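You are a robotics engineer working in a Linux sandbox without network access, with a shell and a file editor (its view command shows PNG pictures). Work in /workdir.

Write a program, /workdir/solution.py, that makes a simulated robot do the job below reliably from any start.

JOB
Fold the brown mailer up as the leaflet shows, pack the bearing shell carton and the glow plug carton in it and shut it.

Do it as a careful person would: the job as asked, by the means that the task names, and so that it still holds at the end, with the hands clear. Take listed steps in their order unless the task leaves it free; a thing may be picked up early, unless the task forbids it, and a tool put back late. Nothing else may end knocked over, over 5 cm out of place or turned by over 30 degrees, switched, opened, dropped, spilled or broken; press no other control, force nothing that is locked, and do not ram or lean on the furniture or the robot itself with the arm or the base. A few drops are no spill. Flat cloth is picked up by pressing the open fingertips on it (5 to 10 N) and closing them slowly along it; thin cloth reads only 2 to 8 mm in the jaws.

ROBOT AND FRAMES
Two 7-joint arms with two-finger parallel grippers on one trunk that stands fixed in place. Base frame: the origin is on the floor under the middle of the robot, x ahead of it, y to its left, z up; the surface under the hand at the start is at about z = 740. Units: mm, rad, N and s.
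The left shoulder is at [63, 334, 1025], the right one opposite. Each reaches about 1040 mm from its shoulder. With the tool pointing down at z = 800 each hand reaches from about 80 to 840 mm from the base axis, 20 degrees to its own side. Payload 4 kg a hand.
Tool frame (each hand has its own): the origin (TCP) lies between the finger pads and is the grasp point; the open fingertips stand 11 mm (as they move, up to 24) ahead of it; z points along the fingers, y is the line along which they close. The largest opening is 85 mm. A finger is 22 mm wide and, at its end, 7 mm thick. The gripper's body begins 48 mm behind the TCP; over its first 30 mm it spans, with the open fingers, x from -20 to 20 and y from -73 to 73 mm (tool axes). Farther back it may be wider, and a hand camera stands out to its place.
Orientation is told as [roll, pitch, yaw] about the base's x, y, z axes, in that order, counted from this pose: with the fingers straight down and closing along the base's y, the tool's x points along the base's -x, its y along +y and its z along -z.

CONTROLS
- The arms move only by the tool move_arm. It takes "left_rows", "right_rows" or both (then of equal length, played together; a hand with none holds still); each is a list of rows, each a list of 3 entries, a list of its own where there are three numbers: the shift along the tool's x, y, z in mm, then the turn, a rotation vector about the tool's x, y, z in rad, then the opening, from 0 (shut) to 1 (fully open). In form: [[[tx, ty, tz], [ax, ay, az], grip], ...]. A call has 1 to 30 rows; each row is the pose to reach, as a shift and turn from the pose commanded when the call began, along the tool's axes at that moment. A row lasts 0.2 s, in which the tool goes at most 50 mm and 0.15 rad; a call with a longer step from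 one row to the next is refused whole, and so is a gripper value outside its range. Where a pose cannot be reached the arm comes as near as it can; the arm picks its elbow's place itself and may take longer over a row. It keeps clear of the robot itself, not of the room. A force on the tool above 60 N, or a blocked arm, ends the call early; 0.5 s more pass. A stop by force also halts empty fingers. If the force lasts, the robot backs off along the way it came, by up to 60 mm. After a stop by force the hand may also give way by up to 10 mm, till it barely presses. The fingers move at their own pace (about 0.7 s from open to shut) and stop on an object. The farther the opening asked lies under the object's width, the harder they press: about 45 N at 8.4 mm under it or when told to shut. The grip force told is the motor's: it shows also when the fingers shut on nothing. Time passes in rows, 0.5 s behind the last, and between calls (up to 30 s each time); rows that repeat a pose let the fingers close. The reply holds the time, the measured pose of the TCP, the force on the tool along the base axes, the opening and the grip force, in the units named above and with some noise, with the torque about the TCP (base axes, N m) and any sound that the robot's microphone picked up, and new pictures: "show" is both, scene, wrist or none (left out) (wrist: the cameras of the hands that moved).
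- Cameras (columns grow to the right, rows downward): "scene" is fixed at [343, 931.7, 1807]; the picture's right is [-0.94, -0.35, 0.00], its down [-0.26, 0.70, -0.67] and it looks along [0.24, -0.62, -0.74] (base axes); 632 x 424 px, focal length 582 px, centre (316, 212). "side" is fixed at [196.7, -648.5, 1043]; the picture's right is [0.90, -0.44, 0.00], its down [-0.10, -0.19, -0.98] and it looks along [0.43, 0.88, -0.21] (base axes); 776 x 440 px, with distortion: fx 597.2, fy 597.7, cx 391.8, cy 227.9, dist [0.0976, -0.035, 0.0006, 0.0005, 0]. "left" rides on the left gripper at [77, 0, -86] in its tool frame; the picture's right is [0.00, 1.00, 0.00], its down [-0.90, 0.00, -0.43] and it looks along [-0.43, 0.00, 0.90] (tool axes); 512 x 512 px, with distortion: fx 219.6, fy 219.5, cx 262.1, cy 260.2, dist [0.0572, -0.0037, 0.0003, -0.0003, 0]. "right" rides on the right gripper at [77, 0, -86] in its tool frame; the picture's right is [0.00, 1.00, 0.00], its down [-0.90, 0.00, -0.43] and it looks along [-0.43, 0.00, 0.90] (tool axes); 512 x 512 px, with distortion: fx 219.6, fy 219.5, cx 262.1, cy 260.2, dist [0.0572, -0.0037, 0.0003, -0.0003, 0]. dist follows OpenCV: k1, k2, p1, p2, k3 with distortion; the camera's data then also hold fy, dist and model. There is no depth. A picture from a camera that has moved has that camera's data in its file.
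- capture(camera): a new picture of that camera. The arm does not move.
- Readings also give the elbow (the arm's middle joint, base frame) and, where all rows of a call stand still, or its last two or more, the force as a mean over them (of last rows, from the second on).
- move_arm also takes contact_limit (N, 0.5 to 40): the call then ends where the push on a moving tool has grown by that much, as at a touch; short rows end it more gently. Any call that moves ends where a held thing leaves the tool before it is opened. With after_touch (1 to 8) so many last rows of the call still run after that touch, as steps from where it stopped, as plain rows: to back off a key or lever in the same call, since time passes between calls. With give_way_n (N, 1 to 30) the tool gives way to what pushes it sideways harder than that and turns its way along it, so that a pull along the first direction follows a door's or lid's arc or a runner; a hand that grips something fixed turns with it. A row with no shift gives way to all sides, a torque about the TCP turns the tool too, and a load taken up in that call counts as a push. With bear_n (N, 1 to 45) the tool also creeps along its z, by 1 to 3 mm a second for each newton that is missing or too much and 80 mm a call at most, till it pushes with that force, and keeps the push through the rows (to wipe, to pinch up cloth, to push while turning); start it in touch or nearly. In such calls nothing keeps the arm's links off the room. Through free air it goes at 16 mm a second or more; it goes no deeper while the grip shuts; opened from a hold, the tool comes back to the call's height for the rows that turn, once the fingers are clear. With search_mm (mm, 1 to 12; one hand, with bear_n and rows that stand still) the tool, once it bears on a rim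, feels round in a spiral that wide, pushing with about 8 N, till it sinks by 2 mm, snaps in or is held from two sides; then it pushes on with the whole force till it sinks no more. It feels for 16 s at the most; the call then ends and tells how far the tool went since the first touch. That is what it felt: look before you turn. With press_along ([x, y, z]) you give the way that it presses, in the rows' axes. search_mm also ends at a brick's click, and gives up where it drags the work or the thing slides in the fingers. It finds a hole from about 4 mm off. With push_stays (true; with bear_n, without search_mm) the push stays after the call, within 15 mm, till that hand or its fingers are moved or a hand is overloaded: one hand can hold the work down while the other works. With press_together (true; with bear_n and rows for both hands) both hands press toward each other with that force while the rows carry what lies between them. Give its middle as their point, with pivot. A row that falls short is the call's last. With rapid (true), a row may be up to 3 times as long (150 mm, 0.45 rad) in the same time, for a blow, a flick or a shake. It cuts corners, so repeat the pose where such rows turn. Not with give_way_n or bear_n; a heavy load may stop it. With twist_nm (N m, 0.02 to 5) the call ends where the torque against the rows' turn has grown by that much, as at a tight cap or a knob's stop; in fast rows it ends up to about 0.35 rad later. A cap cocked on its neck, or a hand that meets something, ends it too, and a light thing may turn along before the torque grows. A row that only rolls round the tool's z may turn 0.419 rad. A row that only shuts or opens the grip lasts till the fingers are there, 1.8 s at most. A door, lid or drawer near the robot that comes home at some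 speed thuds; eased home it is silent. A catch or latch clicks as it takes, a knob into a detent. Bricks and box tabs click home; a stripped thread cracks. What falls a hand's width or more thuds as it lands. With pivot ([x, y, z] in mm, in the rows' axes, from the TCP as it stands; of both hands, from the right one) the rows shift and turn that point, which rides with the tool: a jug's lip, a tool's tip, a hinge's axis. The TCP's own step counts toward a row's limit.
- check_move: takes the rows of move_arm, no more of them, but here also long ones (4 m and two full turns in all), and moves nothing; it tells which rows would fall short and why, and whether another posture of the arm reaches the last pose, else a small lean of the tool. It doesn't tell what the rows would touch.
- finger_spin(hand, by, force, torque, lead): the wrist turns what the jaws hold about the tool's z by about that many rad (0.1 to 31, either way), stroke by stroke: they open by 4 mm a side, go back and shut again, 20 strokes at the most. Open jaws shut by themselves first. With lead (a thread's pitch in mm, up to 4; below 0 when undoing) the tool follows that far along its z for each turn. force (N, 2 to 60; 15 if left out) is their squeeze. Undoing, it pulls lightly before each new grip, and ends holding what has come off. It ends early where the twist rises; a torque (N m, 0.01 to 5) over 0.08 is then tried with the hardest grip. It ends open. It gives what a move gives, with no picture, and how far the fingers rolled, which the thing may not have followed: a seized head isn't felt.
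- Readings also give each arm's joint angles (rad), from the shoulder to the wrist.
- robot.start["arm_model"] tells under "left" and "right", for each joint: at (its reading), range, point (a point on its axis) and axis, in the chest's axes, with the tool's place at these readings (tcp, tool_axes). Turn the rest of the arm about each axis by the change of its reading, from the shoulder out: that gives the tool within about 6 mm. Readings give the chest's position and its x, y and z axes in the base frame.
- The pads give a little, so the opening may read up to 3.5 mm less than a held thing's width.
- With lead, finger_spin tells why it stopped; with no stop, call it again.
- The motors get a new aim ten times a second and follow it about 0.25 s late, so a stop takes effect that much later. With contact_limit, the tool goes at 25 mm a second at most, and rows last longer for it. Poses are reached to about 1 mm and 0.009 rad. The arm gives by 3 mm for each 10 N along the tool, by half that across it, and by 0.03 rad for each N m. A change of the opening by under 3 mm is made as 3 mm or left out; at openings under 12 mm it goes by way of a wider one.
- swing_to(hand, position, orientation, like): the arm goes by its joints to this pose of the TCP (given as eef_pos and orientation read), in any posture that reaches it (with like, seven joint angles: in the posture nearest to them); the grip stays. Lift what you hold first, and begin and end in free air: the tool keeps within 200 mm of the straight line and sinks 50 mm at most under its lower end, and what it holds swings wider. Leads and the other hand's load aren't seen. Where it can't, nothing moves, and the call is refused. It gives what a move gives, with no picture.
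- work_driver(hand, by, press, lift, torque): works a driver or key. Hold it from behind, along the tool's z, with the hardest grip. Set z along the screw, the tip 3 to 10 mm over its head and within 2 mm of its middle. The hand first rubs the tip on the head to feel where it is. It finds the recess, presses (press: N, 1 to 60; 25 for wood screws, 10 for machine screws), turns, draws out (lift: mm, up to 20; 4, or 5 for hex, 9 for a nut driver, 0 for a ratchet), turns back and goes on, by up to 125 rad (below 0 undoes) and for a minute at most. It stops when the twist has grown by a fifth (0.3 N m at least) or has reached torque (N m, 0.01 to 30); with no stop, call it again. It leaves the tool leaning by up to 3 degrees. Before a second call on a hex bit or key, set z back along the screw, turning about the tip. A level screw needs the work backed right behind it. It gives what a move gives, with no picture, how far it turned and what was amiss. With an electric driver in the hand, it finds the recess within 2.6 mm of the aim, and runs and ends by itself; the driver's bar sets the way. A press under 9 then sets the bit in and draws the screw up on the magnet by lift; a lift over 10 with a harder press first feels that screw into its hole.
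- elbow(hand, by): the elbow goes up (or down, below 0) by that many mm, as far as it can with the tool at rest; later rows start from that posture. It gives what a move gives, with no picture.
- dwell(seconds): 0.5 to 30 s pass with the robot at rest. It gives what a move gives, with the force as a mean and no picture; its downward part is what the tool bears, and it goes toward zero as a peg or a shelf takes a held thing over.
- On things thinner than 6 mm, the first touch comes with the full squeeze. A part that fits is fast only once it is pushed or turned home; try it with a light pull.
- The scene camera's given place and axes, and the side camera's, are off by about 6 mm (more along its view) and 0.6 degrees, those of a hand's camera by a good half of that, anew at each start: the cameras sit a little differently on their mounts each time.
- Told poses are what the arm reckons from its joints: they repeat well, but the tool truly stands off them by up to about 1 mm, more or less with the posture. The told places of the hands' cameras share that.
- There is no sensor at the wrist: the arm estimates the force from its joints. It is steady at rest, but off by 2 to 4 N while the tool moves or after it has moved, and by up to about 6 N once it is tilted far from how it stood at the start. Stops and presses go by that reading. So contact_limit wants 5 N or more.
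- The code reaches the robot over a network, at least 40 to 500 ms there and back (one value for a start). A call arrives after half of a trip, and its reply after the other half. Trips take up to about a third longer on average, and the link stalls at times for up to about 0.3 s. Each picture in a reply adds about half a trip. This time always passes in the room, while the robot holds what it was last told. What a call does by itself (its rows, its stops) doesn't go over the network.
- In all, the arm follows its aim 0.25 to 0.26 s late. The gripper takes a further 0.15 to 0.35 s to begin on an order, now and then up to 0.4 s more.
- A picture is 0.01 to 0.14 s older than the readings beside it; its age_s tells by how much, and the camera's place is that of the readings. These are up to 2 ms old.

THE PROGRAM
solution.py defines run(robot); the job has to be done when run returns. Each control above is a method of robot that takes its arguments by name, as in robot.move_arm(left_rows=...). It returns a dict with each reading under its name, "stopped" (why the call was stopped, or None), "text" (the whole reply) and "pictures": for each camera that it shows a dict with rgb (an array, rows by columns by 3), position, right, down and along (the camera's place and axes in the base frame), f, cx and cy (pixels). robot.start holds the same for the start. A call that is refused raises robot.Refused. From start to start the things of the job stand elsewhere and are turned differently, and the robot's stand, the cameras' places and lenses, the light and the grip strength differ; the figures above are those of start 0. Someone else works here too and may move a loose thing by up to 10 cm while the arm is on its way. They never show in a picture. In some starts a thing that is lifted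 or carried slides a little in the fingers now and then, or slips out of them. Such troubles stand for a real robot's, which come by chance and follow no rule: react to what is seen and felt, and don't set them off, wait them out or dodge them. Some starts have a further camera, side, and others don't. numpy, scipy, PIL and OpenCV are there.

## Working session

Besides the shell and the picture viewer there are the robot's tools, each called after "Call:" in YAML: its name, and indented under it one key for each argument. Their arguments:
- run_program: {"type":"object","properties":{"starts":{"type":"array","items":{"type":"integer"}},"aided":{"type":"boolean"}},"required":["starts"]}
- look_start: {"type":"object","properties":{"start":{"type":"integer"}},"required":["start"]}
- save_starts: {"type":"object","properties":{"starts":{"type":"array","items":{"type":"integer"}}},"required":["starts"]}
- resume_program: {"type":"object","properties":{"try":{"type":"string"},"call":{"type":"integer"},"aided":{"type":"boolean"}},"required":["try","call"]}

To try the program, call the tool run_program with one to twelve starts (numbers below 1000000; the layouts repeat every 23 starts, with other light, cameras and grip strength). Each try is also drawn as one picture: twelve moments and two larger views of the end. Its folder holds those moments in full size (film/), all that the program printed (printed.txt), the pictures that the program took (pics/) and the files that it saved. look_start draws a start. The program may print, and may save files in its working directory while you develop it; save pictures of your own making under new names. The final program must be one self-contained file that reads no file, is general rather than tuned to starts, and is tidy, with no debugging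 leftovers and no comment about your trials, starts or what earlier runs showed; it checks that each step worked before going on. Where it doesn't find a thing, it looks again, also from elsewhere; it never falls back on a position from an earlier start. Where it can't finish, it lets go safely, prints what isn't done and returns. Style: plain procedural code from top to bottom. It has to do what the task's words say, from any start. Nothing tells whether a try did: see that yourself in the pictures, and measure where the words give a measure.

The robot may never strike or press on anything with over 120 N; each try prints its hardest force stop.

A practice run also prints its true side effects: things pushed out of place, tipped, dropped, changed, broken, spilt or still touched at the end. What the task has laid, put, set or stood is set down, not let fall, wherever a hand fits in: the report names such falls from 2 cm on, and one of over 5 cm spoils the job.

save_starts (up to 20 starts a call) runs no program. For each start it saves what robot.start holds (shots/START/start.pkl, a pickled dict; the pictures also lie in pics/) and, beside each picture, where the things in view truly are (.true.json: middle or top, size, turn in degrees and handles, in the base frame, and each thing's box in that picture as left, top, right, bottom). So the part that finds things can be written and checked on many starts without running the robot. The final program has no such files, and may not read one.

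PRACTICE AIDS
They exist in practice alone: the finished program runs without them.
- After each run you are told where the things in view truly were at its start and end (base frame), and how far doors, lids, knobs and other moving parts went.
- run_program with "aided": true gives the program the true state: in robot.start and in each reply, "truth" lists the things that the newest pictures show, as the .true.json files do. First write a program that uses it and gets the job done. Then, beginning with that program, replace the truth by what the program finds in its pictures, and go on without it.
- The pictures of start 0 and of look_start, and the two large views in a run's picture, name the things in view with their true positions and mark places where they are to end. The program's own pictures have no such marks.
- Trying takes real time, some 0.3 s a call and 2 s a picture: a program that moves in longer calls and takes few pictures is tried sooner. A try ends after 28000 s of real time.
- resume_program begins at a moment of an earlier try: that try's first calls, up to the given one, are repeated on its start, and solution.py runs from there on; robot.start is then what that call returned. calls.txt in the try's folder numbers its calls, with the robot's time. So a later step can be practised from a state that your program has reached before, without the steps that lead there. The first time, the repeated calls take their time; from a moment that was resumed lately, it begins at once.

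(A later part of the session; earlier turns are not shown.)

```bash
cd /workdir && ls && wc -l src/* dev/*.py
```

```text
__pycache__
dev
lg
mk
pics
runs
shots
solution.py
src
start0
summ.py
  221 src/a_motion.py
   76 src/b_mailer.py
  323 src/e_folds.py
   57 src/f_pack.py
   14 dev/cam.py
   29 dev/clear.py
   14 dev/e1.py
   13 dev/e2.py
   22 dev/fitik.py
   16 dev/mont.py
   11 dev/o1.py
   47 dev/off.py
   16 dev/outl.py
    7 dev/outl2.py
   11 dev/top.py
   50 dev/x.py
  927 total
```

```bash
cd /workdir && cat src/a_motion.py src/b_mailer.py
```

```text
import math

import cv2
import numpy as np
from scipy.optimize import least_squares
from scipy.spatial.transform import Rotation

UP = np.array([0.0, 0.0, 1.0])
EX, EY = np.array([1.0, 0.0, 0.0]), np.array([0.0, 1.0, 0.0])
TOOL_DOWN = np.diag([-1.0, 1.0, -1.0])
WRIST = 309.0                        # wrist centre behind the TCP
SIDE = {'left': 1, 'right': -1}
HAND = {1: 'left', -1: 'right'}

state = {}                           # the robot, its last readings and what is known of the scene


class Trouble(Exception):
    """A step could not be done."""


# ---------------------------------------------------------------- geometry

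def unit(v):
    v = np.asarray(v, float)
    return v / np.linalg.norm(v)


def turn(axis, degrees):
    return Rotation.from_rotvec(unit(axis) * math.radians(degrees)).as_matrix()


def sind(degrees):
    return math.sin(math.radians(degrees))


def cosd(degrees):
    return math.cos(math.radians(degrees))


def axes(fingers, camera):
    """Tool axes with the fingers along one direction and the camera side toward another."""
    z = unit(fingers)
    y = unit(np.cross(z, camera))
    return np.column_stack([np.cross(y, z), y, z])


def reach_of_tips(grip):
    """How far the fingertips stand ahead of the TCP at this opening."""
    return math.sqrt(57.5 ** 2 - (42.5 * grip - 5.5) ** 2) - 33.0


def between(start, keys, step=45.0, swing=0.14):
    """Evenly spaced poses from start through the key poses; the grip goes along where both ends name one."""
    poses = []
    for end in keys:
        spin = Rotation.from_matrix(start[1].T @ end[1]).as_rotvec()
        n = max(1, math.ceil(max(np.linalg.norm(end[0] - start[0]) / step, np.linalg.norm(spin) / swing)))
        for k in range(1, n + 1):
            poses.append((start[0] + (end[0] - start[0]) * k / n,
                          start[1] @ Rotation.from_rotvec(spin * k / n).as_matrix(),
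                          *[a + (b - a) * k / n for a, b in zip(start[2:] or end[2:], end[2:])]))
        start = end
    return poses


def shifted(pose, by):
    return (pose[0] + np.asarray(by, float), *pose[1:])


def drawn_back(pose, by):
    return shifted(pose, -by * pose[1][:, 2])


# ---------------------------------------------------------------- arm postures

def chain(hand, q):
    """Tool place, tool axes, joint points and joint axes for a batch of joint angles."""
    model = state['robot'].start['arm_model'][hand]
    R = np.tile(np.eye(3), (len(q), 1, 1))
    t = np.tile(np.array(state['robot'].start['chest position'], float), (len(q), 1))
    points, hinges = [], []
    for j in range(7):
        axis, point = unit(model['axis'][j]), np.array(model['point'][j])
        points.append(R @ point + t)
        hinges.append(R @ axis)
        R = R @ Rotation.from_rotvec(np.outer(q[:, j] - model['at'][j], axis)).as_matrix()
        t = points[-1] - R @ point
    return (R @ np.array(model['tcp']) + t, R @ np.array(model['tool_axes']).T,
            np.stack(points, 1), np.stack(hinges, 1))


def follow(hand, q, pose, rounds, free=np.ones(7)):
    """Least-motion joint steps toward a pose, as the arm takes them."""
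    for _ in range(rounds):
        tcp, R, points, hinges = chain(hand, q)
        error = np.hstack([(pose[0] - tcp) / 400, Rotation.from_matrix(pose[1] @ R.transpose(0, 2, 1)).as_rotvec()])
        Jt = np.concatenate([np.cross(hinges, tcp[:, None] - points) / 400, hinges], 2) * free[:, None]
        step = (Jt @ np.linalg.solve(Jt.transpose(0, 2, 1) @ Jt + 1e-4 * np.eye(6), error[..., None]))[..., 0]
        q = q + step * np.minimum(1, 0.35 / (np.abs(step).max(1, keepdims=True) + 1e-9))
    return q, np.linalg.norm(error, axis=1) * 400, points


def along_links(points):
    """Points along upper arm, forearm and wrist."""
    k = np.linspace(0, 1, 6)[:, None]
    return np.concatenate([points[:, None, a] * (1 - k) + points[:, None, b] * k
                           for a, b in ((1, 3), (3, 5), (5, 6))], 1)


def rate_postures(hand, q, poses):
    """The least leeway (about rad) that each starting posture keeps along the poses, and how far in its elbow is."""
    low, high = np.array(state['robot'].start['arm_model'][hand]['range']).T
    other = HAND[-SIDE[hand]]
    other_links = along_links(chain(other, np.array([state['last'][other + '_joint angles']]))[2])[0]
    leeway = np.full(len(q), 0.5)
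    inward = np.zeros(len(q))
    for pose in poses:
        q, error, points = follow(hand, q, pose, 3)
        links = along_links(points)
        apart = np.linalg.norm(links[:, :, None] - other_links, axis=3).min((1, 2))
        leeway = np.min([leeway, np.minimum(q - low, high - q).min(1), 0.6 - error / 3,
                         np.abs(q[:, 5]) + 0.15, (apart - 110) / 200, (points[:, 3, 2] - 980) / 200,
                         (np.hypot(links[..., 0] + 20, links[..., 1]).min(1) - 100) / 200], 0)
        inward += -SIDE[hand] * points[:, 3, 1] / len(poses)
    return leeway, inward


def postures_for(hand, pose):
    """Joint angles that reach the pose, with various elbows and both ways of the wrist."""
    seeds = np.array([[-0.4 * elbow, 0.5, elbow, 1.4, roll, bend, spin]
                      for elbow in np.linspace(-1.2, 1.2, 13)
                      for roll, bend in ((0, 1.2), (3, -1.2), (1.5, 1), (-1.5, 1), (1.5, -1), (-1.5, -1))
                      for spin in (0, 3)])
    q, error, _ = follow(hand, seeds, pose, 40, np.array([1.0, 1, 0, 1, 1, 1, 1]))
    q = (q[error < 1] + math.pi) % (2 * math.pi) - math.pi
    return q[np.unique(q.round(1), axis=0, return_index=True)[1]]


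def rest_pose(hand, R):
    """Where a hand waits and changes its posture: high up on its own side."""
    return np.array([400.0, 300.0 * SIDE[hand], 1400.0]) + WRIST * R[:, 2], R


# ---------------------------------------------------------------- moving

def keep(reply):
    state['last'] = reply
    state['clicks'] = state.get('clicks', 0) + sum(line.count('click') for line in reply['text'].split('\n')
                                                   if line.startswith('heard'))
    return reply


def pose_of(hand):
    last = state['last']
    return (np.array(last[hand + '_eef_pos'], float),
            Rotation.from_euler('xyz', last[hand + '_orientation']).as_matrix() @ TOOL_DOWN)


def force_on(hand):
    return np.array(state['last'][hand + '_force'], float)


def wait(seconds):
    return keep(state['robot'].dwell(seconds=seconds))


def play_hands(paths, loaded=False, **how):
    """Run equally long lists of poses as rows. Returns whether an arm was stopped.

    Rows count from the pose last commanded. In free air that is taken to be the measured one; an arm that
    is loaded stands off it, so there the last aim is used."""
    for first in range(0, len(next(iter(paths.values()))), 30):
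        rows = {}
        for hand, poses in paths.items():
            p, R = state[hand + ' aim'] if loaded or first else pose_of(hand)
            rows[hand + '_rows'] = []
            for pose in poses[first:first + 30]:
                state[hand + ' aim'] = pose[:2]
                if len(pose) > 2:
                    state[hand + ' grip'] = float(pose[2])
                rows[hand + '_rows'].append([(R.T @ (pose[0] - p)).tolist(),
                                             Rotation.from_matrix(R.T @ pose[1]).as_rotvec().tolist(),
                                             state[hand + ' grip']])
        if keep(state['robot'].move_arm(**rows, **how))['stopped']:
            for hand in paths:
                state[hand + ' aim'] = pose_of(hand)
            return True
    return False


def play(hand, poses, grip=None, **how):
    return play_hands({hand: poses if grip is None else [(*pose[:2], grip) for pose in poses]}, **how)


def move(hand, keys, grip=None, step=40.0, swing=0.11, **how):
    start = state[hand + ' aim'] if how.get('loaded') else pose_of(hand)
    return play(hand, between(start, keys, step, swing), grip, **how)


def set_grip(hand, grip):
    play(hand, [state[hand + ' aim']] * 5, grip, loaded=True)


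def take_posture(hand, keys):
    """From the rest pose, take the posture that suits these key poses best and go to the first."""
    rest = rest_pose(hand, keys[0][1])
    q = postures_for(hand, rest)
    leeway, inward = rate_postures(hand, q, between(rest, keys, 30, 0.1))
    rating = leeway - inward / 4000
    state['rating'] = leeway[rating.argmax()]
    keep(state['robot'].swing_to(hand=hand, position=rest[0].tolist(), like=q[rating.argmax()].tolist(),
                                 orientation=Rotation.from_matrix(rest[1] @ TOOL_DOWN).as_euler('xyz').tolist()))
    move(hand, keys[:1])


def go_to_rest(hand, *ways):
    """Leave by these shifts, one after the other, and go to the rest pose."""
    for way in ways:
        move(hand, [shifted(pose_of(hand), way)], step=25)
    move(hand, [rest_pose(hand, pose_of(hand)[1])])


# ---------------------------------------------------------------- the mailer
# Its own frame: X toward the lid, Y to the left, z up from the table. Outlines are those of the flat blank.

def both_halves(half):
    return [(x, -y) for x, y in half[::-1]] + half


def panel_table():
    """name: (parent, a point on its crease, the crease's axis, outline); parents come first."""
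    panels = {'base': (None, (0, 0), EX, both_halves([(64, 103), (-64, 103)])),
              'front': ('base', (-64, 0), EY, both_halves([(-64, 99.5), (-132, 99.5), (-132, 10), (-125, 7), (-122, 1)])),
              'back': ('base', (64, 0), -EY, both_halves([(132, 99.5), (64, 99.5)])),
              'lid': ('back', (132, 0), -EY, both_halves([(255, 91.5), (132, 91.5)])),
              'flap': ('lid', (255, 0), -EY, both_halves([(314, 62), (312, 73), (304, 83), (291, 86.5), (255, 86.5)]))}
    for s in (1, -1):
        ear = [(67, 99.5), (128, 99.5), (126, 134), (113.5, 158), (71, 158), (67, 154)]
        for name, parent, y, outline in (
                ('front ear', 'front', 99.5, [(-x, y) for x, y in ear]),
                ('back ear', 'back', 99.5, ear),
                ('outer', 'base', 103, [(-64, 103), (64, 103), (64, 171), (-64, 171)]),
                ('top', ('outer', s), 171, [(-59, 171), (59, 171), (59, 178), (-59, 178)]),
                ('inner', ('top', s), 178, [(-59, 178), (59, 178), (56, 243), (-56, 243)]),
                ('wing', 'lid', 91.5, [(136, 91.5), (248, 91.5), (229, 148), (188, 148), (168, 137), (152, 124),
                                       (142, 112), (137.5, 100)])):
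            panels[name, s] = (parent, (0, s * y), s * EX, [(x, s * y) for x, y in outline])
    return panels


PANELS = panel_table()


def fold(angles):
    """For each panel the rotation and shift that take the flat blank to the folded one."""
    placed = {None: (np.eye(3), np.zeros(3))}
    for name, (parent, point, axis, _) in PANELS.items():
        R, t = placed[parent]
        bent, point = turn(axis, angles.get(name, 0.0)), np.array([*point, 1.5])
        placed[name] = (R @ bent, R @ (point - bent @ point) + t)
    return placed


def to_base(point):
    return state['mailer'][0] + state['mailer'][1] @ np.asarray(point, float)


def along(direction):
    return state['mailer'][1] @ np.asarray(direction, float)


def to_mailer(point):
    return state['mailer'][1].T @ (point - state['mailer'][0])


def slope(degrees):
    """The direction that rises so steeply toward the lid's side."""
    return np.array([cosd(degrees), 0, sind(degrees)])


def tips(point, fingers, camera, grip=0.0, at=(0, 0)):
    """The pose that puts a spot of the fingertips' plane on a point given in the mailer's frame."""
    R = state['mailer'][1] @ axes(fingers, camera)
    return to_base(point) - R @ [at[0], at[1], reach_of_tips(grip)], R, grip


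def finger(point, fingers, camera, toward, gap, skin=0.0):
    """The same for the inner edge of one fingertip, the one toward a direction; skin is counted outward from it."""
    sign = np.sign(axes(fingers, camera)[:, 1] @ toward)
    return tips(point, fingers, camera, gap / 85, (0, sign * (gap / 2 + skin)))


def tipped(pose, s, degrees, Y=160):
    """The pose once the mailer is tipped up on side s, about a line that far out on the other side."""
    Q, foot = turn(along(EX), s * degrees), to_base([0, -s * Y, 0])
    return (foot + Q @ (pose[0] - foot), Q @ pose[1], *pose[2:])
```

```bash
cd /workdir && cat src/e_folds.py src/f_pack.py
```

```text
# ---------------------------------------------------------------- holding the mailer

def front_grasp(s, angle=88, depth=30):
    """Fingers of the hand of side s shut on the front wall, which stands at that angle."""
    wall = slope(180 - angle)
    return tips(np.array([-64, s * 45, 1.5]) + depth * wall, -(cosd(10) * wall + sind(10) * s * EY), s * EY)


def take_front_wall(s, depth=30, then=()):
    hand = HAND[s]
    state['hold'] = grasp = front_grasp(s, state['angles']['front'], depth)
    above = (*drawn_back(grasp, 95 - depth)[:2], 0.5)
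    take_posture(hand, [shifted(above, 150 * UP), above, grasp, *then])
    move(hand, [above])
    move(hand, [grasp], 0.5, step=15)
    set_grip(hand, 0)


def release(s):
    """Open the holding hand and take it away."""
    hand = HAND[s]
    set_grip(hand, 0.4)
    go_to_rest(hand, -70 * pose_of(hand)[1][:, 2], 130 * UP)


def press(hand, pose, newtons, drag=(0, 0, 0)):
    """Set the fingertips down and keep pressing; drag is a sideways preload on what they press."""
    move(hand, [shifted(pose, 10 * UP)])
    move(hand, [shifted(pose, -8 * UP)], step=5, contact_limit=6)
    idle = force_on(hand)
    how = dict(bear_n=newtons + idle[2], push_stays=True, press_along=(pose[1].T @ -UP).tolist())
    play(hand, [pose_of(hand)] * 7, **how)
    for _ in range(3):
        miss = (along(drag) + force_on(hand) - idle) * [1, 1, 0]
        if np.linalg.norm(miss) < 2.5:
            break
        play(hand, [shifted(pose_of(hand), miss * k / 8) for k in (1, 2, 3, 4, 4)], **how)


# ---------------------------------------------------------------- walls and ears

def behind_front_wall(angle):
    """Shut fingers against the outside of the front wall, which is bent that far."""
    wall, lean = slope(180 - angle), min(20, 5 + (angle - 90) / 2)
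    point = np.array([-64, -25, 1.5]) + np.interp(angle, [90, 100], [50, 45]) * wall + 1.5 * slope(270 - angle)
    return tips(point, [sind(lean), 0, -cosd(lean)], -EX, 0, (-11, 0))


def before_front_edge(X, z):
    return tips([X, -25, z], -UP, -EX, 0, (-11, 0))


def lift_front_edge(angle):
    """Push against the cut edge of the front wall, toward its crease, and take the edge up by friction."""
    start = before_front_edge(-72 - 68 * cosd(angle), 0)
    move('right', [shifted(start, 10 * UP)])
    move('right', [shifted(start, -8 * UP)], step=5, contact_limit=6)
    push = 20 - force_on('right') @ along(EX)
    if not move('right', [shifted(pose_of('right'), along([16, 0, 0.5]))], step=3, contact_limit=7):
        raise Trouble('the front edge was not met')
    R = start[1]
    play('right', [pose_of('right')] * 4, bear_n=push, press_along=(R.T @ along(slope(-angle))).tolist())
    for low in np.arange(angle, 50, 10):
        p = pose_of('right')[0] - 68 * along(slope(180 - low))
        arc = np.linspace(low, low + 10, 8 if low == angle else 4)[1:]
        play('right', [(p + 68 * along(slope(180 - a)), R) for a in arc],
             bear_n=push, press_along=(R.T @ along(slope(-low - 10))).tolist())


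def fold_front_wall():
    """The left hand pins the base; the right lifts the wall and bends it so far that it springs back upright."""
    angle = max(0, state['angles']['front'])
    pin = tips([36, -10, 3], [-sind(16), 0, -cosd(16)], EX, 1.0, (11, 0))
    sweep = [before_front_edge(-100, 56), before_front_edge(-80, 56),
             *map(behind_front_wall, [90, *np.linspace(100, 143, 6)])]
    start = before_front_edge(-72 - 68 * cosd(angle), 0)
    take_posture('left', [shifted(pin, 200 * UP), pin])
    press('left', pin, 40, -11 * EX)
    take_posture('right', [shifted(start, 200 * UP), start, *sweep])
    if angle < 55:
        lift_front_edge(angle)
    else:
        move('right', [before_front_edge(-125, 56)])
    move('right', sweep, step=8)
    wait(6)
    move('right', [*sweep[-2:2:-1], before_front_edge(-100, 50)], step=10)
    go_to_rest('right', 150 * UP)
    go_to_rest('left', 25 * UP, 200 * UP)


def bring_to(place):
    """The right hand draws the blank by its front wall to the place where both hands can work on it."""
    found = state['mailer']
    state['mailer'] = place
    hold = front_grasp(-1, 86)
    later = [hold, tipped(hold, 1, 11), hold, front_grasp(-1, 70)]
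    state['mailer'] = found
    take_front_wall(-1, then=later)
    move('right', [hold], loaded=True, step=10, swing=0.04)
    state['mailer'] = place


def wing_grasp(back, lid, bend=25.0, sink=0.0):
    """Left fingers shut on the left wing, with back wall and lid at these slopes and the wing bent in."""
    wing = cosd(bend) * EY + sind(bend) * slope(lid + 90)
    point = np.array([64, 92, 1.5 - sink]) + 68 * slope(back) + 62 * slope(lid) + 12 * wing
    return tips(point, -(sind(10) * slope(lid) + cosd(10) * wing), slope(lid))


def fold_back_wall():
    """The right hand tips the blank up, the left takes the lid by its wing and leads the wall over."""
    def over(back):
        return wing_grasp(back, np.interp(back, [0, 30, 90, 110], [0, 42, 105, 114]) + max(0, back - 140) * 0.3,
                          np.interp(back, [45, 100], [25, 0]), np.interp(back, [100, 145], [0, 7]))

    hold = front_grasp(-1, 86)
    move('right', [tipped(hold, 1, 11)], loaded=True, step=6, swing=0.03)
    grasp = tipped(wing_grasp(0, 0), 1, 11, 125)
    beside = (*shifted(grasp, along([5, 60, 20]))[:2], 0.6)
    take_posture('left', [shifted(beside, along([-40, 0, 100])), beside, grasp, *map(over, np.linspace(30, 154, 9))])
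    move('left', [beside])
    move('left', [grasp], 0.6, step=12)
    set_grip('left', 0)
    parts = np.linspace(0, 1, 16)[1:]
    play_hands({'right': [tipped(hold, 1, 11 * (1 - k)) for k in parts],
                'left': [tipped(wing_grasp(30 * k, 42 * k), 1, 11 * (1 - k), 125) for k in parts]}, loaded=True)
    slopes = np.linspace(30, 154, 31)[1:]
    play_hands({'right': [front_grasp(-1, np.interp(back, [90, 125], [86, 70])) for back in slopes],
                'left': [over(back) for back in slopes]}, loaded=True)
    wait(6)
    move('left', [wing_grasp(125, 112, 0), wing_grasp(100, 112, -12), wing_grasp(86, 112, -22)],
         loaded=True, step=8, swing=0.06)
    wait(3)
    move('left', [wing_grasp(86, 86, -4)], loaded=True, step=8, swing=0.06)
    move('right', [front_grasp(-1)], loaded=True, swing=0.05)
    release(1)


def behind_ear(end, s, angle):
    """Shut fingers against the outside of an ear that is bent that far; end is 1 at the back and -1 at the front."""
    ear = np.array([-end * sind(angle), s * cosd(angle), 0])
    outward = np.array([end * cosd(angle), s * sind(angle), 0])
    fingers = -unit([np.interp(angle, [60, 140], [0, -0.36]) if end > 0 else 0.1, s * 0.62, 0.76])
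    half = 1.5 + np.abs(outward @ axes(fingers, s * EY)) @ [11, 7, 0]
    return tips(np.array([end * 64, s * 99.5, 24]) + 46 * ear + half * outward, fingers, s * EY)


def fold_ear(end, s):
    """Sweep an ear well past its place and hold it there, so that it springs back to about square."""
    hand = HAND[s]
    start = shifted(behind_ear(end, s, 0), along([end * 38, 0, 0]))
    sweep = [behind_ear(end, s, angle) for angle in np.linspace(0, 152 if end > 0 else 146, 12)]
    take_posture(hand, [shifted(start, along([0, s * 100, 130])), start, *sweep])
    move(hand, [start])
    move(hand, sweep, step=12)
    wait(5)
    move(hand, [behind_ear(end, s, angle) for angle in (125, 100, 80)], step=20)
    go_to_rest(hand, along([0, s * 30, 10]), along([0, s * 90, 120]))


def nudge_back_wall(s):
    """Push the back wall upright, so that its ears lie low enough for the side to roll over them."""
    hand = HAND[s]
    start, end = (tips([X, s * 85, 52], [-0.4, -s * 0.6, -0.7], s * EY) for X in (105, 72))
    take_posture(hand, [shifted(start, along([0, s * 110, 130])), start, end])
    move(hand, [start])
    move(hand, [end], step=6, contact_limit=8); say('nudged')
    move(hand, [start], step=6)
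    go_to_rest(hand, along([0, s * 110, 130]))


# ---------------------------------------------------------------- side walls

def on_side(s, Y, z, lean, gap, skin):
    return finger([-10, s * Y, z], [0, -s * sind(lean), -cosd(lean)], -EX, -s * EY, gap, skin)


def rolling_over(s, bend):
    """The inner finger on the inner wall, which is bent that far from upright; the other backs the outer wall."""
    r, top = np.interp(bend, [35, 70, 90, 125, 180], [48, 36, 36, 46, 43]), min(0.75 * bend, 70)
    Y = 103 - 7 * sind(top) - r * sind(bend) + 1.5 * cosd(bend)
    z = 69.5 + 7 * cosd(top) + r * cosd(bend) + 1.5 * sind(bend)
    lean, skin = np.interp(bend, [70, 160], [30, 0]), np.interp(bend, [50, 70], [7, 0])
    gap = (104.5 + np.interp(bend, [55, 110, 160], [14, 3, 0.5]) - Y) / cosd(lean) - skin
    return on_side(s, Y, z, lean, np.interp(bend, [35, 55], [55, gap]), skin)


def astride_side(s, z):
    """Fingers on both faces of a side wall, slanted so that the palm can reach its top."""
    return tips([20 + min(0, z - 14) / 6, s * 99.5, z], [sind(28), 0, -cosd(28)], -EX, 0.15)


def insist(hand, pose, **how):
    """Go on to a pose even where card giving way between the fingers is taken for a lost load."""
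    for _ in range(4):
        if not move(hand, [pose], loaded=True, **how) or 'left the tool' not in state['last']['stopped']:
            return


def fold_side(s):
    """Hook a finger under the tipped-up side, raise it, roll it over the ears and press the tabs home."""
    hand, holder = HAND[s], HAND[-s]
    hook = tipped(on_side(s, 225, -26, 55, 0, 7), s, 10)
    beside = shifted(hook, along([0, s * 45, 10]))
    rising = [on_side(s, 103 + 122 * cosd(a), 1.5 + 122 * sind(a), np.interp(a, [20, 90], [45, 30]),
                      np.interp(a, [30, 85], [0, 55]), 7) for a in np.linspace(24, 102, 27)]
    rolling = [rolling_over(s, bend) for bend in np.linspace(35, 176, 40)]
    take_posture(hand, [shifted(beside, 150 * UP), beside, hook, *rising[::6], *rolling[::6], astride_side(s, 12)])
    move(holder, [tipped(front_grasp(-s), s, 10)], loaded=True, step=6, swing=0.03)
    move(hand, [beside])
    move(hand, [hook, rising[0]], step=11)
    move(holder, [front_grasp(-s)], loaded=True, step=6, swing=0.03)
    state['clicks'] = 0
    play(hand, rising + rolling[:13], loaded=True); say('rolling')
    play(hand, rolling[13:26], loaded=True); say('rolling')
    play(hand, rolling[26:], loaded=True); say('rolled')
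    if state['last'][hand + '_finger_gap'] > 16:
        move(hand, [shifted(rolling[-1], 8 * UP)], loaded=True, step=3); say('eased')
    insist(hand, astride_side(s, 26), step=5, swing=0.04)
    for _ in range(6):
        locked = state['clicks'] >= 2
        insist(hand, astride_side(s, -3), step=2.5); say('pressed')
        if not locked:
            set_grip(hand, 0)
            wait(1); say('pinched %d' % state['clicks'])
            set_grip(hand, 0.15)
        wait(2); say('loose %d' % state['clicks'])
        insist(hand, astride_side(s, 20), step=5)
        if locked:
            break
    release(s)


# ---------------------------------------------------------------- the lid

def on_lid(lid, out):
    """The point that far out on the lid's centre line when the lid has that slope."""
    return np.array([64, 0, 1.5]) + 68 * slope(state['angles']['back']) + out * slope(lid)


def lid_slope():
    return state['angles']['back'] + state['angles']['lid']


def crease_flap(s):
    """Take the tuck flap by its side edge and bend it in."""
    hand, lid, bent = HAND[s], lid_slope(), state['angles']['flap']

    def grasp(angle):
        flap = slope(lid + angle)
        return tips(on_lid(lid, 123) + 26 * flap + s * 60 * EY, -(cosd(25) * s * EY + sind(25) * flap), flap)

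    beside = (*drawn_back(grasp(bent), 70)[:2], 0.7)
    bending = [grasp(angle) for angle in np.linspace(bent, 102, 8)]
    take_posture(hand, [shifted(beside, 80 * UP), beside, *bending])
    move(hand, [beside])
    move(hand, bending[:1], 0.7, step=15)
    set_grip(hand, 0); say('took flap')
    move(hand, bending, loaded=True, step=10)
    wait(4); say('bent')
    move(hand, [grasp(80), grasp(60)], loaded=True, step=10)
    release(s)


def on_wing(s, lid, angle):
    """The front finger on the outside of a wing that is bent that far; the other comes to lie behind the lid."""
    lid += np.interp(angle, [-20, 10, 50, 90], [0, 12, 10, 0])
    inward = slope(lid + 90)
    out, off = 42 * sind(angle) - 1.5 * cosd(angle), 42 * cosd(angle) + 1.5 * sind(angle)
    skin = np.interp(angle, [80, 100], [7, 0])
    gap = np.interp(angle, [20, 80, 105, 140], [20, 50, out + 14, out + 1.5])
    point = on_lid(lid, 55) + s * (91.5 + off + 4.6 * np.interp(angle, [60, 100], [0, 1])) * EY + out * inward
    return finger(point, -(cosd(25) * s * EY + sind(25) * slope(lid)), slope(lid), inward, gap, skin)


def fold_wing(s):
    """Roll a wing over with the open fingers and pinch it toward the lid, so that it springs back to square."""
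    hand, lid = HAND[s], lid_slope()
    start = shifted(on_wing(s, lid, -20), along([12, 0, 0]))
    rolling = [on_wing(s, lid, angle) for angle in np.linspace(-20, 160, 37)]
    take_posture(hand, [shifted(start, along([0, s * 70, 100])), shifted(start, along([0, s * 40, 0])), *rolling[::6]])
    move(hand, [shifted(start, along([0, s * 40, 0])), start], step=20)
    move(hand, rolling[:1], step=8)
    for k in range(1, 37, 9):
        play(hand, rolling[k:k + 9], loaded=True); say('wing')
    wait(6); say('held')
    move(hand, [on_wing(s, lid, angle) for angle in (140, 120, 105, 90)], loaded=True, step=10)
    go_to_rest(hand, along([0, s * 50, 25]), along([0, s * 30, 120]))


def press_side_wall(s):
    """Hold the mailer down with two fingertips on the outer edge of a side wall, clear of the lid's way."""
    hand = HAND[s]
    pose = tips([0, s * 104.5, 71], [0, -s * sind(20), -cosd(20)], s * EY, 1.0, (-4, 0))
    take_posture(hand, [shifted(pose, along([0, s * 40, 200])), shifted(pose, along([0, s * 15, 40])), pose])
    move(hand, [shifted(pose, along([0, s * 15, 40]))])
    press(hand, pose, 30)


def on_flap(s, lid, flap, gap=60.0):
    """The front finger on the outside of the tuck flap, the other over the lid."""
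    point = on_lid(lid, 123) + 33 * slope(lid + flap) + 1.5 * slope(lid + flap - 90) - s * 10 * EY
    return finger(point, [sind(15), 0, -cosd(15)], s * EY, -EX, gap)


def shut_lid(s):
    """Lead the lid down by its flap, tuck the flap behind the front wall and press the lid home."""
    hand, lid, bent = HAND[s], lid_slope(), state['angles']['flap']
    leading = [on_flap(s, a, np.interp(a, [lid, lid + 15, 135, 146, 152, 160], [bent, bent + 15, 85, 110, 110, 106]))
               for a in np.linspace(lid, 160, 36)]
    home = finger([-72, -s * 10, 0], [sind(15), 0, -cosd(15)], s * EY, -EX, 80)
    take_posture(hand, [shifted(leading[0], 100 * UP), *leading[::7]])
    move(hand, [shifted(leading[0], 20 * UP)])
    move(hand, leading[:1], step=6)
    for k in range(0, 36, 6):
        play(hand, leading[k:k + 6], loaded=True); say('lead')
    move(hand, [shifted(home, 80 * UP)], loaded=True, step=4); say('off')
    move(hand, [shifted(home, 46 * UP)], loaded=True, step=3, contact_limit=25); say('home')
    wait(4)
    move(hand, [shifted(pose_of(hand), 30 * UP)], step=10); say('free')
    go_to_rest(hand, 100 * UP)


# ---------------------------------------------------------------- the cartons

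def carton_grasp(carton, way, gap):
    """Fingers straight down across a carton; way tells along which end of it the camera stands."""
    R = axes(-UP, way * turn(UP, carton['yaw']) @ EX)
    return np.array([*carton['centre'], state['table'] + 5 + reach_of_tips(carton['size'][1] / 85)]), R, gap / 85


def pick_up(hand, carton, way_on):
    """Take a carton with a light grip; way_on gives the poses that follow a grasp. Returns these."""
    width, best = carton['size'][1], None
    for way in (1, -1):
        grasp = carton_grasp(carton, way, min(85, width + 28))
        keys = [shifted(grasp, 280 * UP), grasp, *way_on(grasp)]
        rest = rest_pose(hand, grasp[1])
        rating = rate_postures(hand, postures_for(hand, rest), between(rest, keys, 30, 0.1))[0].max()
        rating = min(rating, 0.25) - 0.05 * grasp[1][0, 0]
        if best is None or rating > best[0]:
            best = rating, keys
    keys = best[1]
    take_posture(hand, keys)
    move(hand, [shifted(keys[1], 60 * UP)])
    move(hand, keys[1:2], step=20)
    set_grip(hand, (width - 4) / 85); say('took %s' % state['last'][hand + '_gripper_force'])
    return [pose[:2] for pose in keys[2:]]


def set_down(hand, carton, keys):
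    move(hand, keys[:-1], step=25)
    move(hand, [shifted(keys[-1], -4 * UP)], step=8, contact_limit=6); say('down')
    set_grip(hand, (carton['size'][1] + 10) / 85)


def set_aside(s, carton, spot):
    def way_on(grasp):
        end = np.array([*spot, grasp[0][2]]), grasp[1]
        return [shifted(grasp, 25 * UP), shifted(end, 25 * UP), end]

    set_down(HAND[s], carton, pick_up(HAND[s], carton, way_on))
    go_to_rest(HAND[s], 60 * UP, 200 * UP)


def pack(s, carton, Y):
    """Carry a carton low over the table, round the upright lid and in from the side."""
    inside = tips([3, Y, 8], -UP, -EX, carton['size'][1] / 85)

    def way_on(grasp):
        X, out, z = to_mailer(grasp[0]) + [0, 0, 25]
        out, high = s * max(s * out, 270), to_mailer(inside[0])[2] + 90
        return [shifted(grasp, 25 * UP), (to_base([X, out, z]), grasp[1]), (to_base([-15, out, z]), grasp[1]),
                (to_base([-15, s * 270, z]), inside[1]), (to_base([-15, s * 210, high]), inside[1]),
                shifted(inside, along([-15, 0, 90])), shifted(inside, 75 * UP), inside]

    set_down(HAND[s], carton, pick_up(HAND[s], carton, way_on))
    go_to_rest(HAND[s], 85 * UP, along([-40, 0, 180]))
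```

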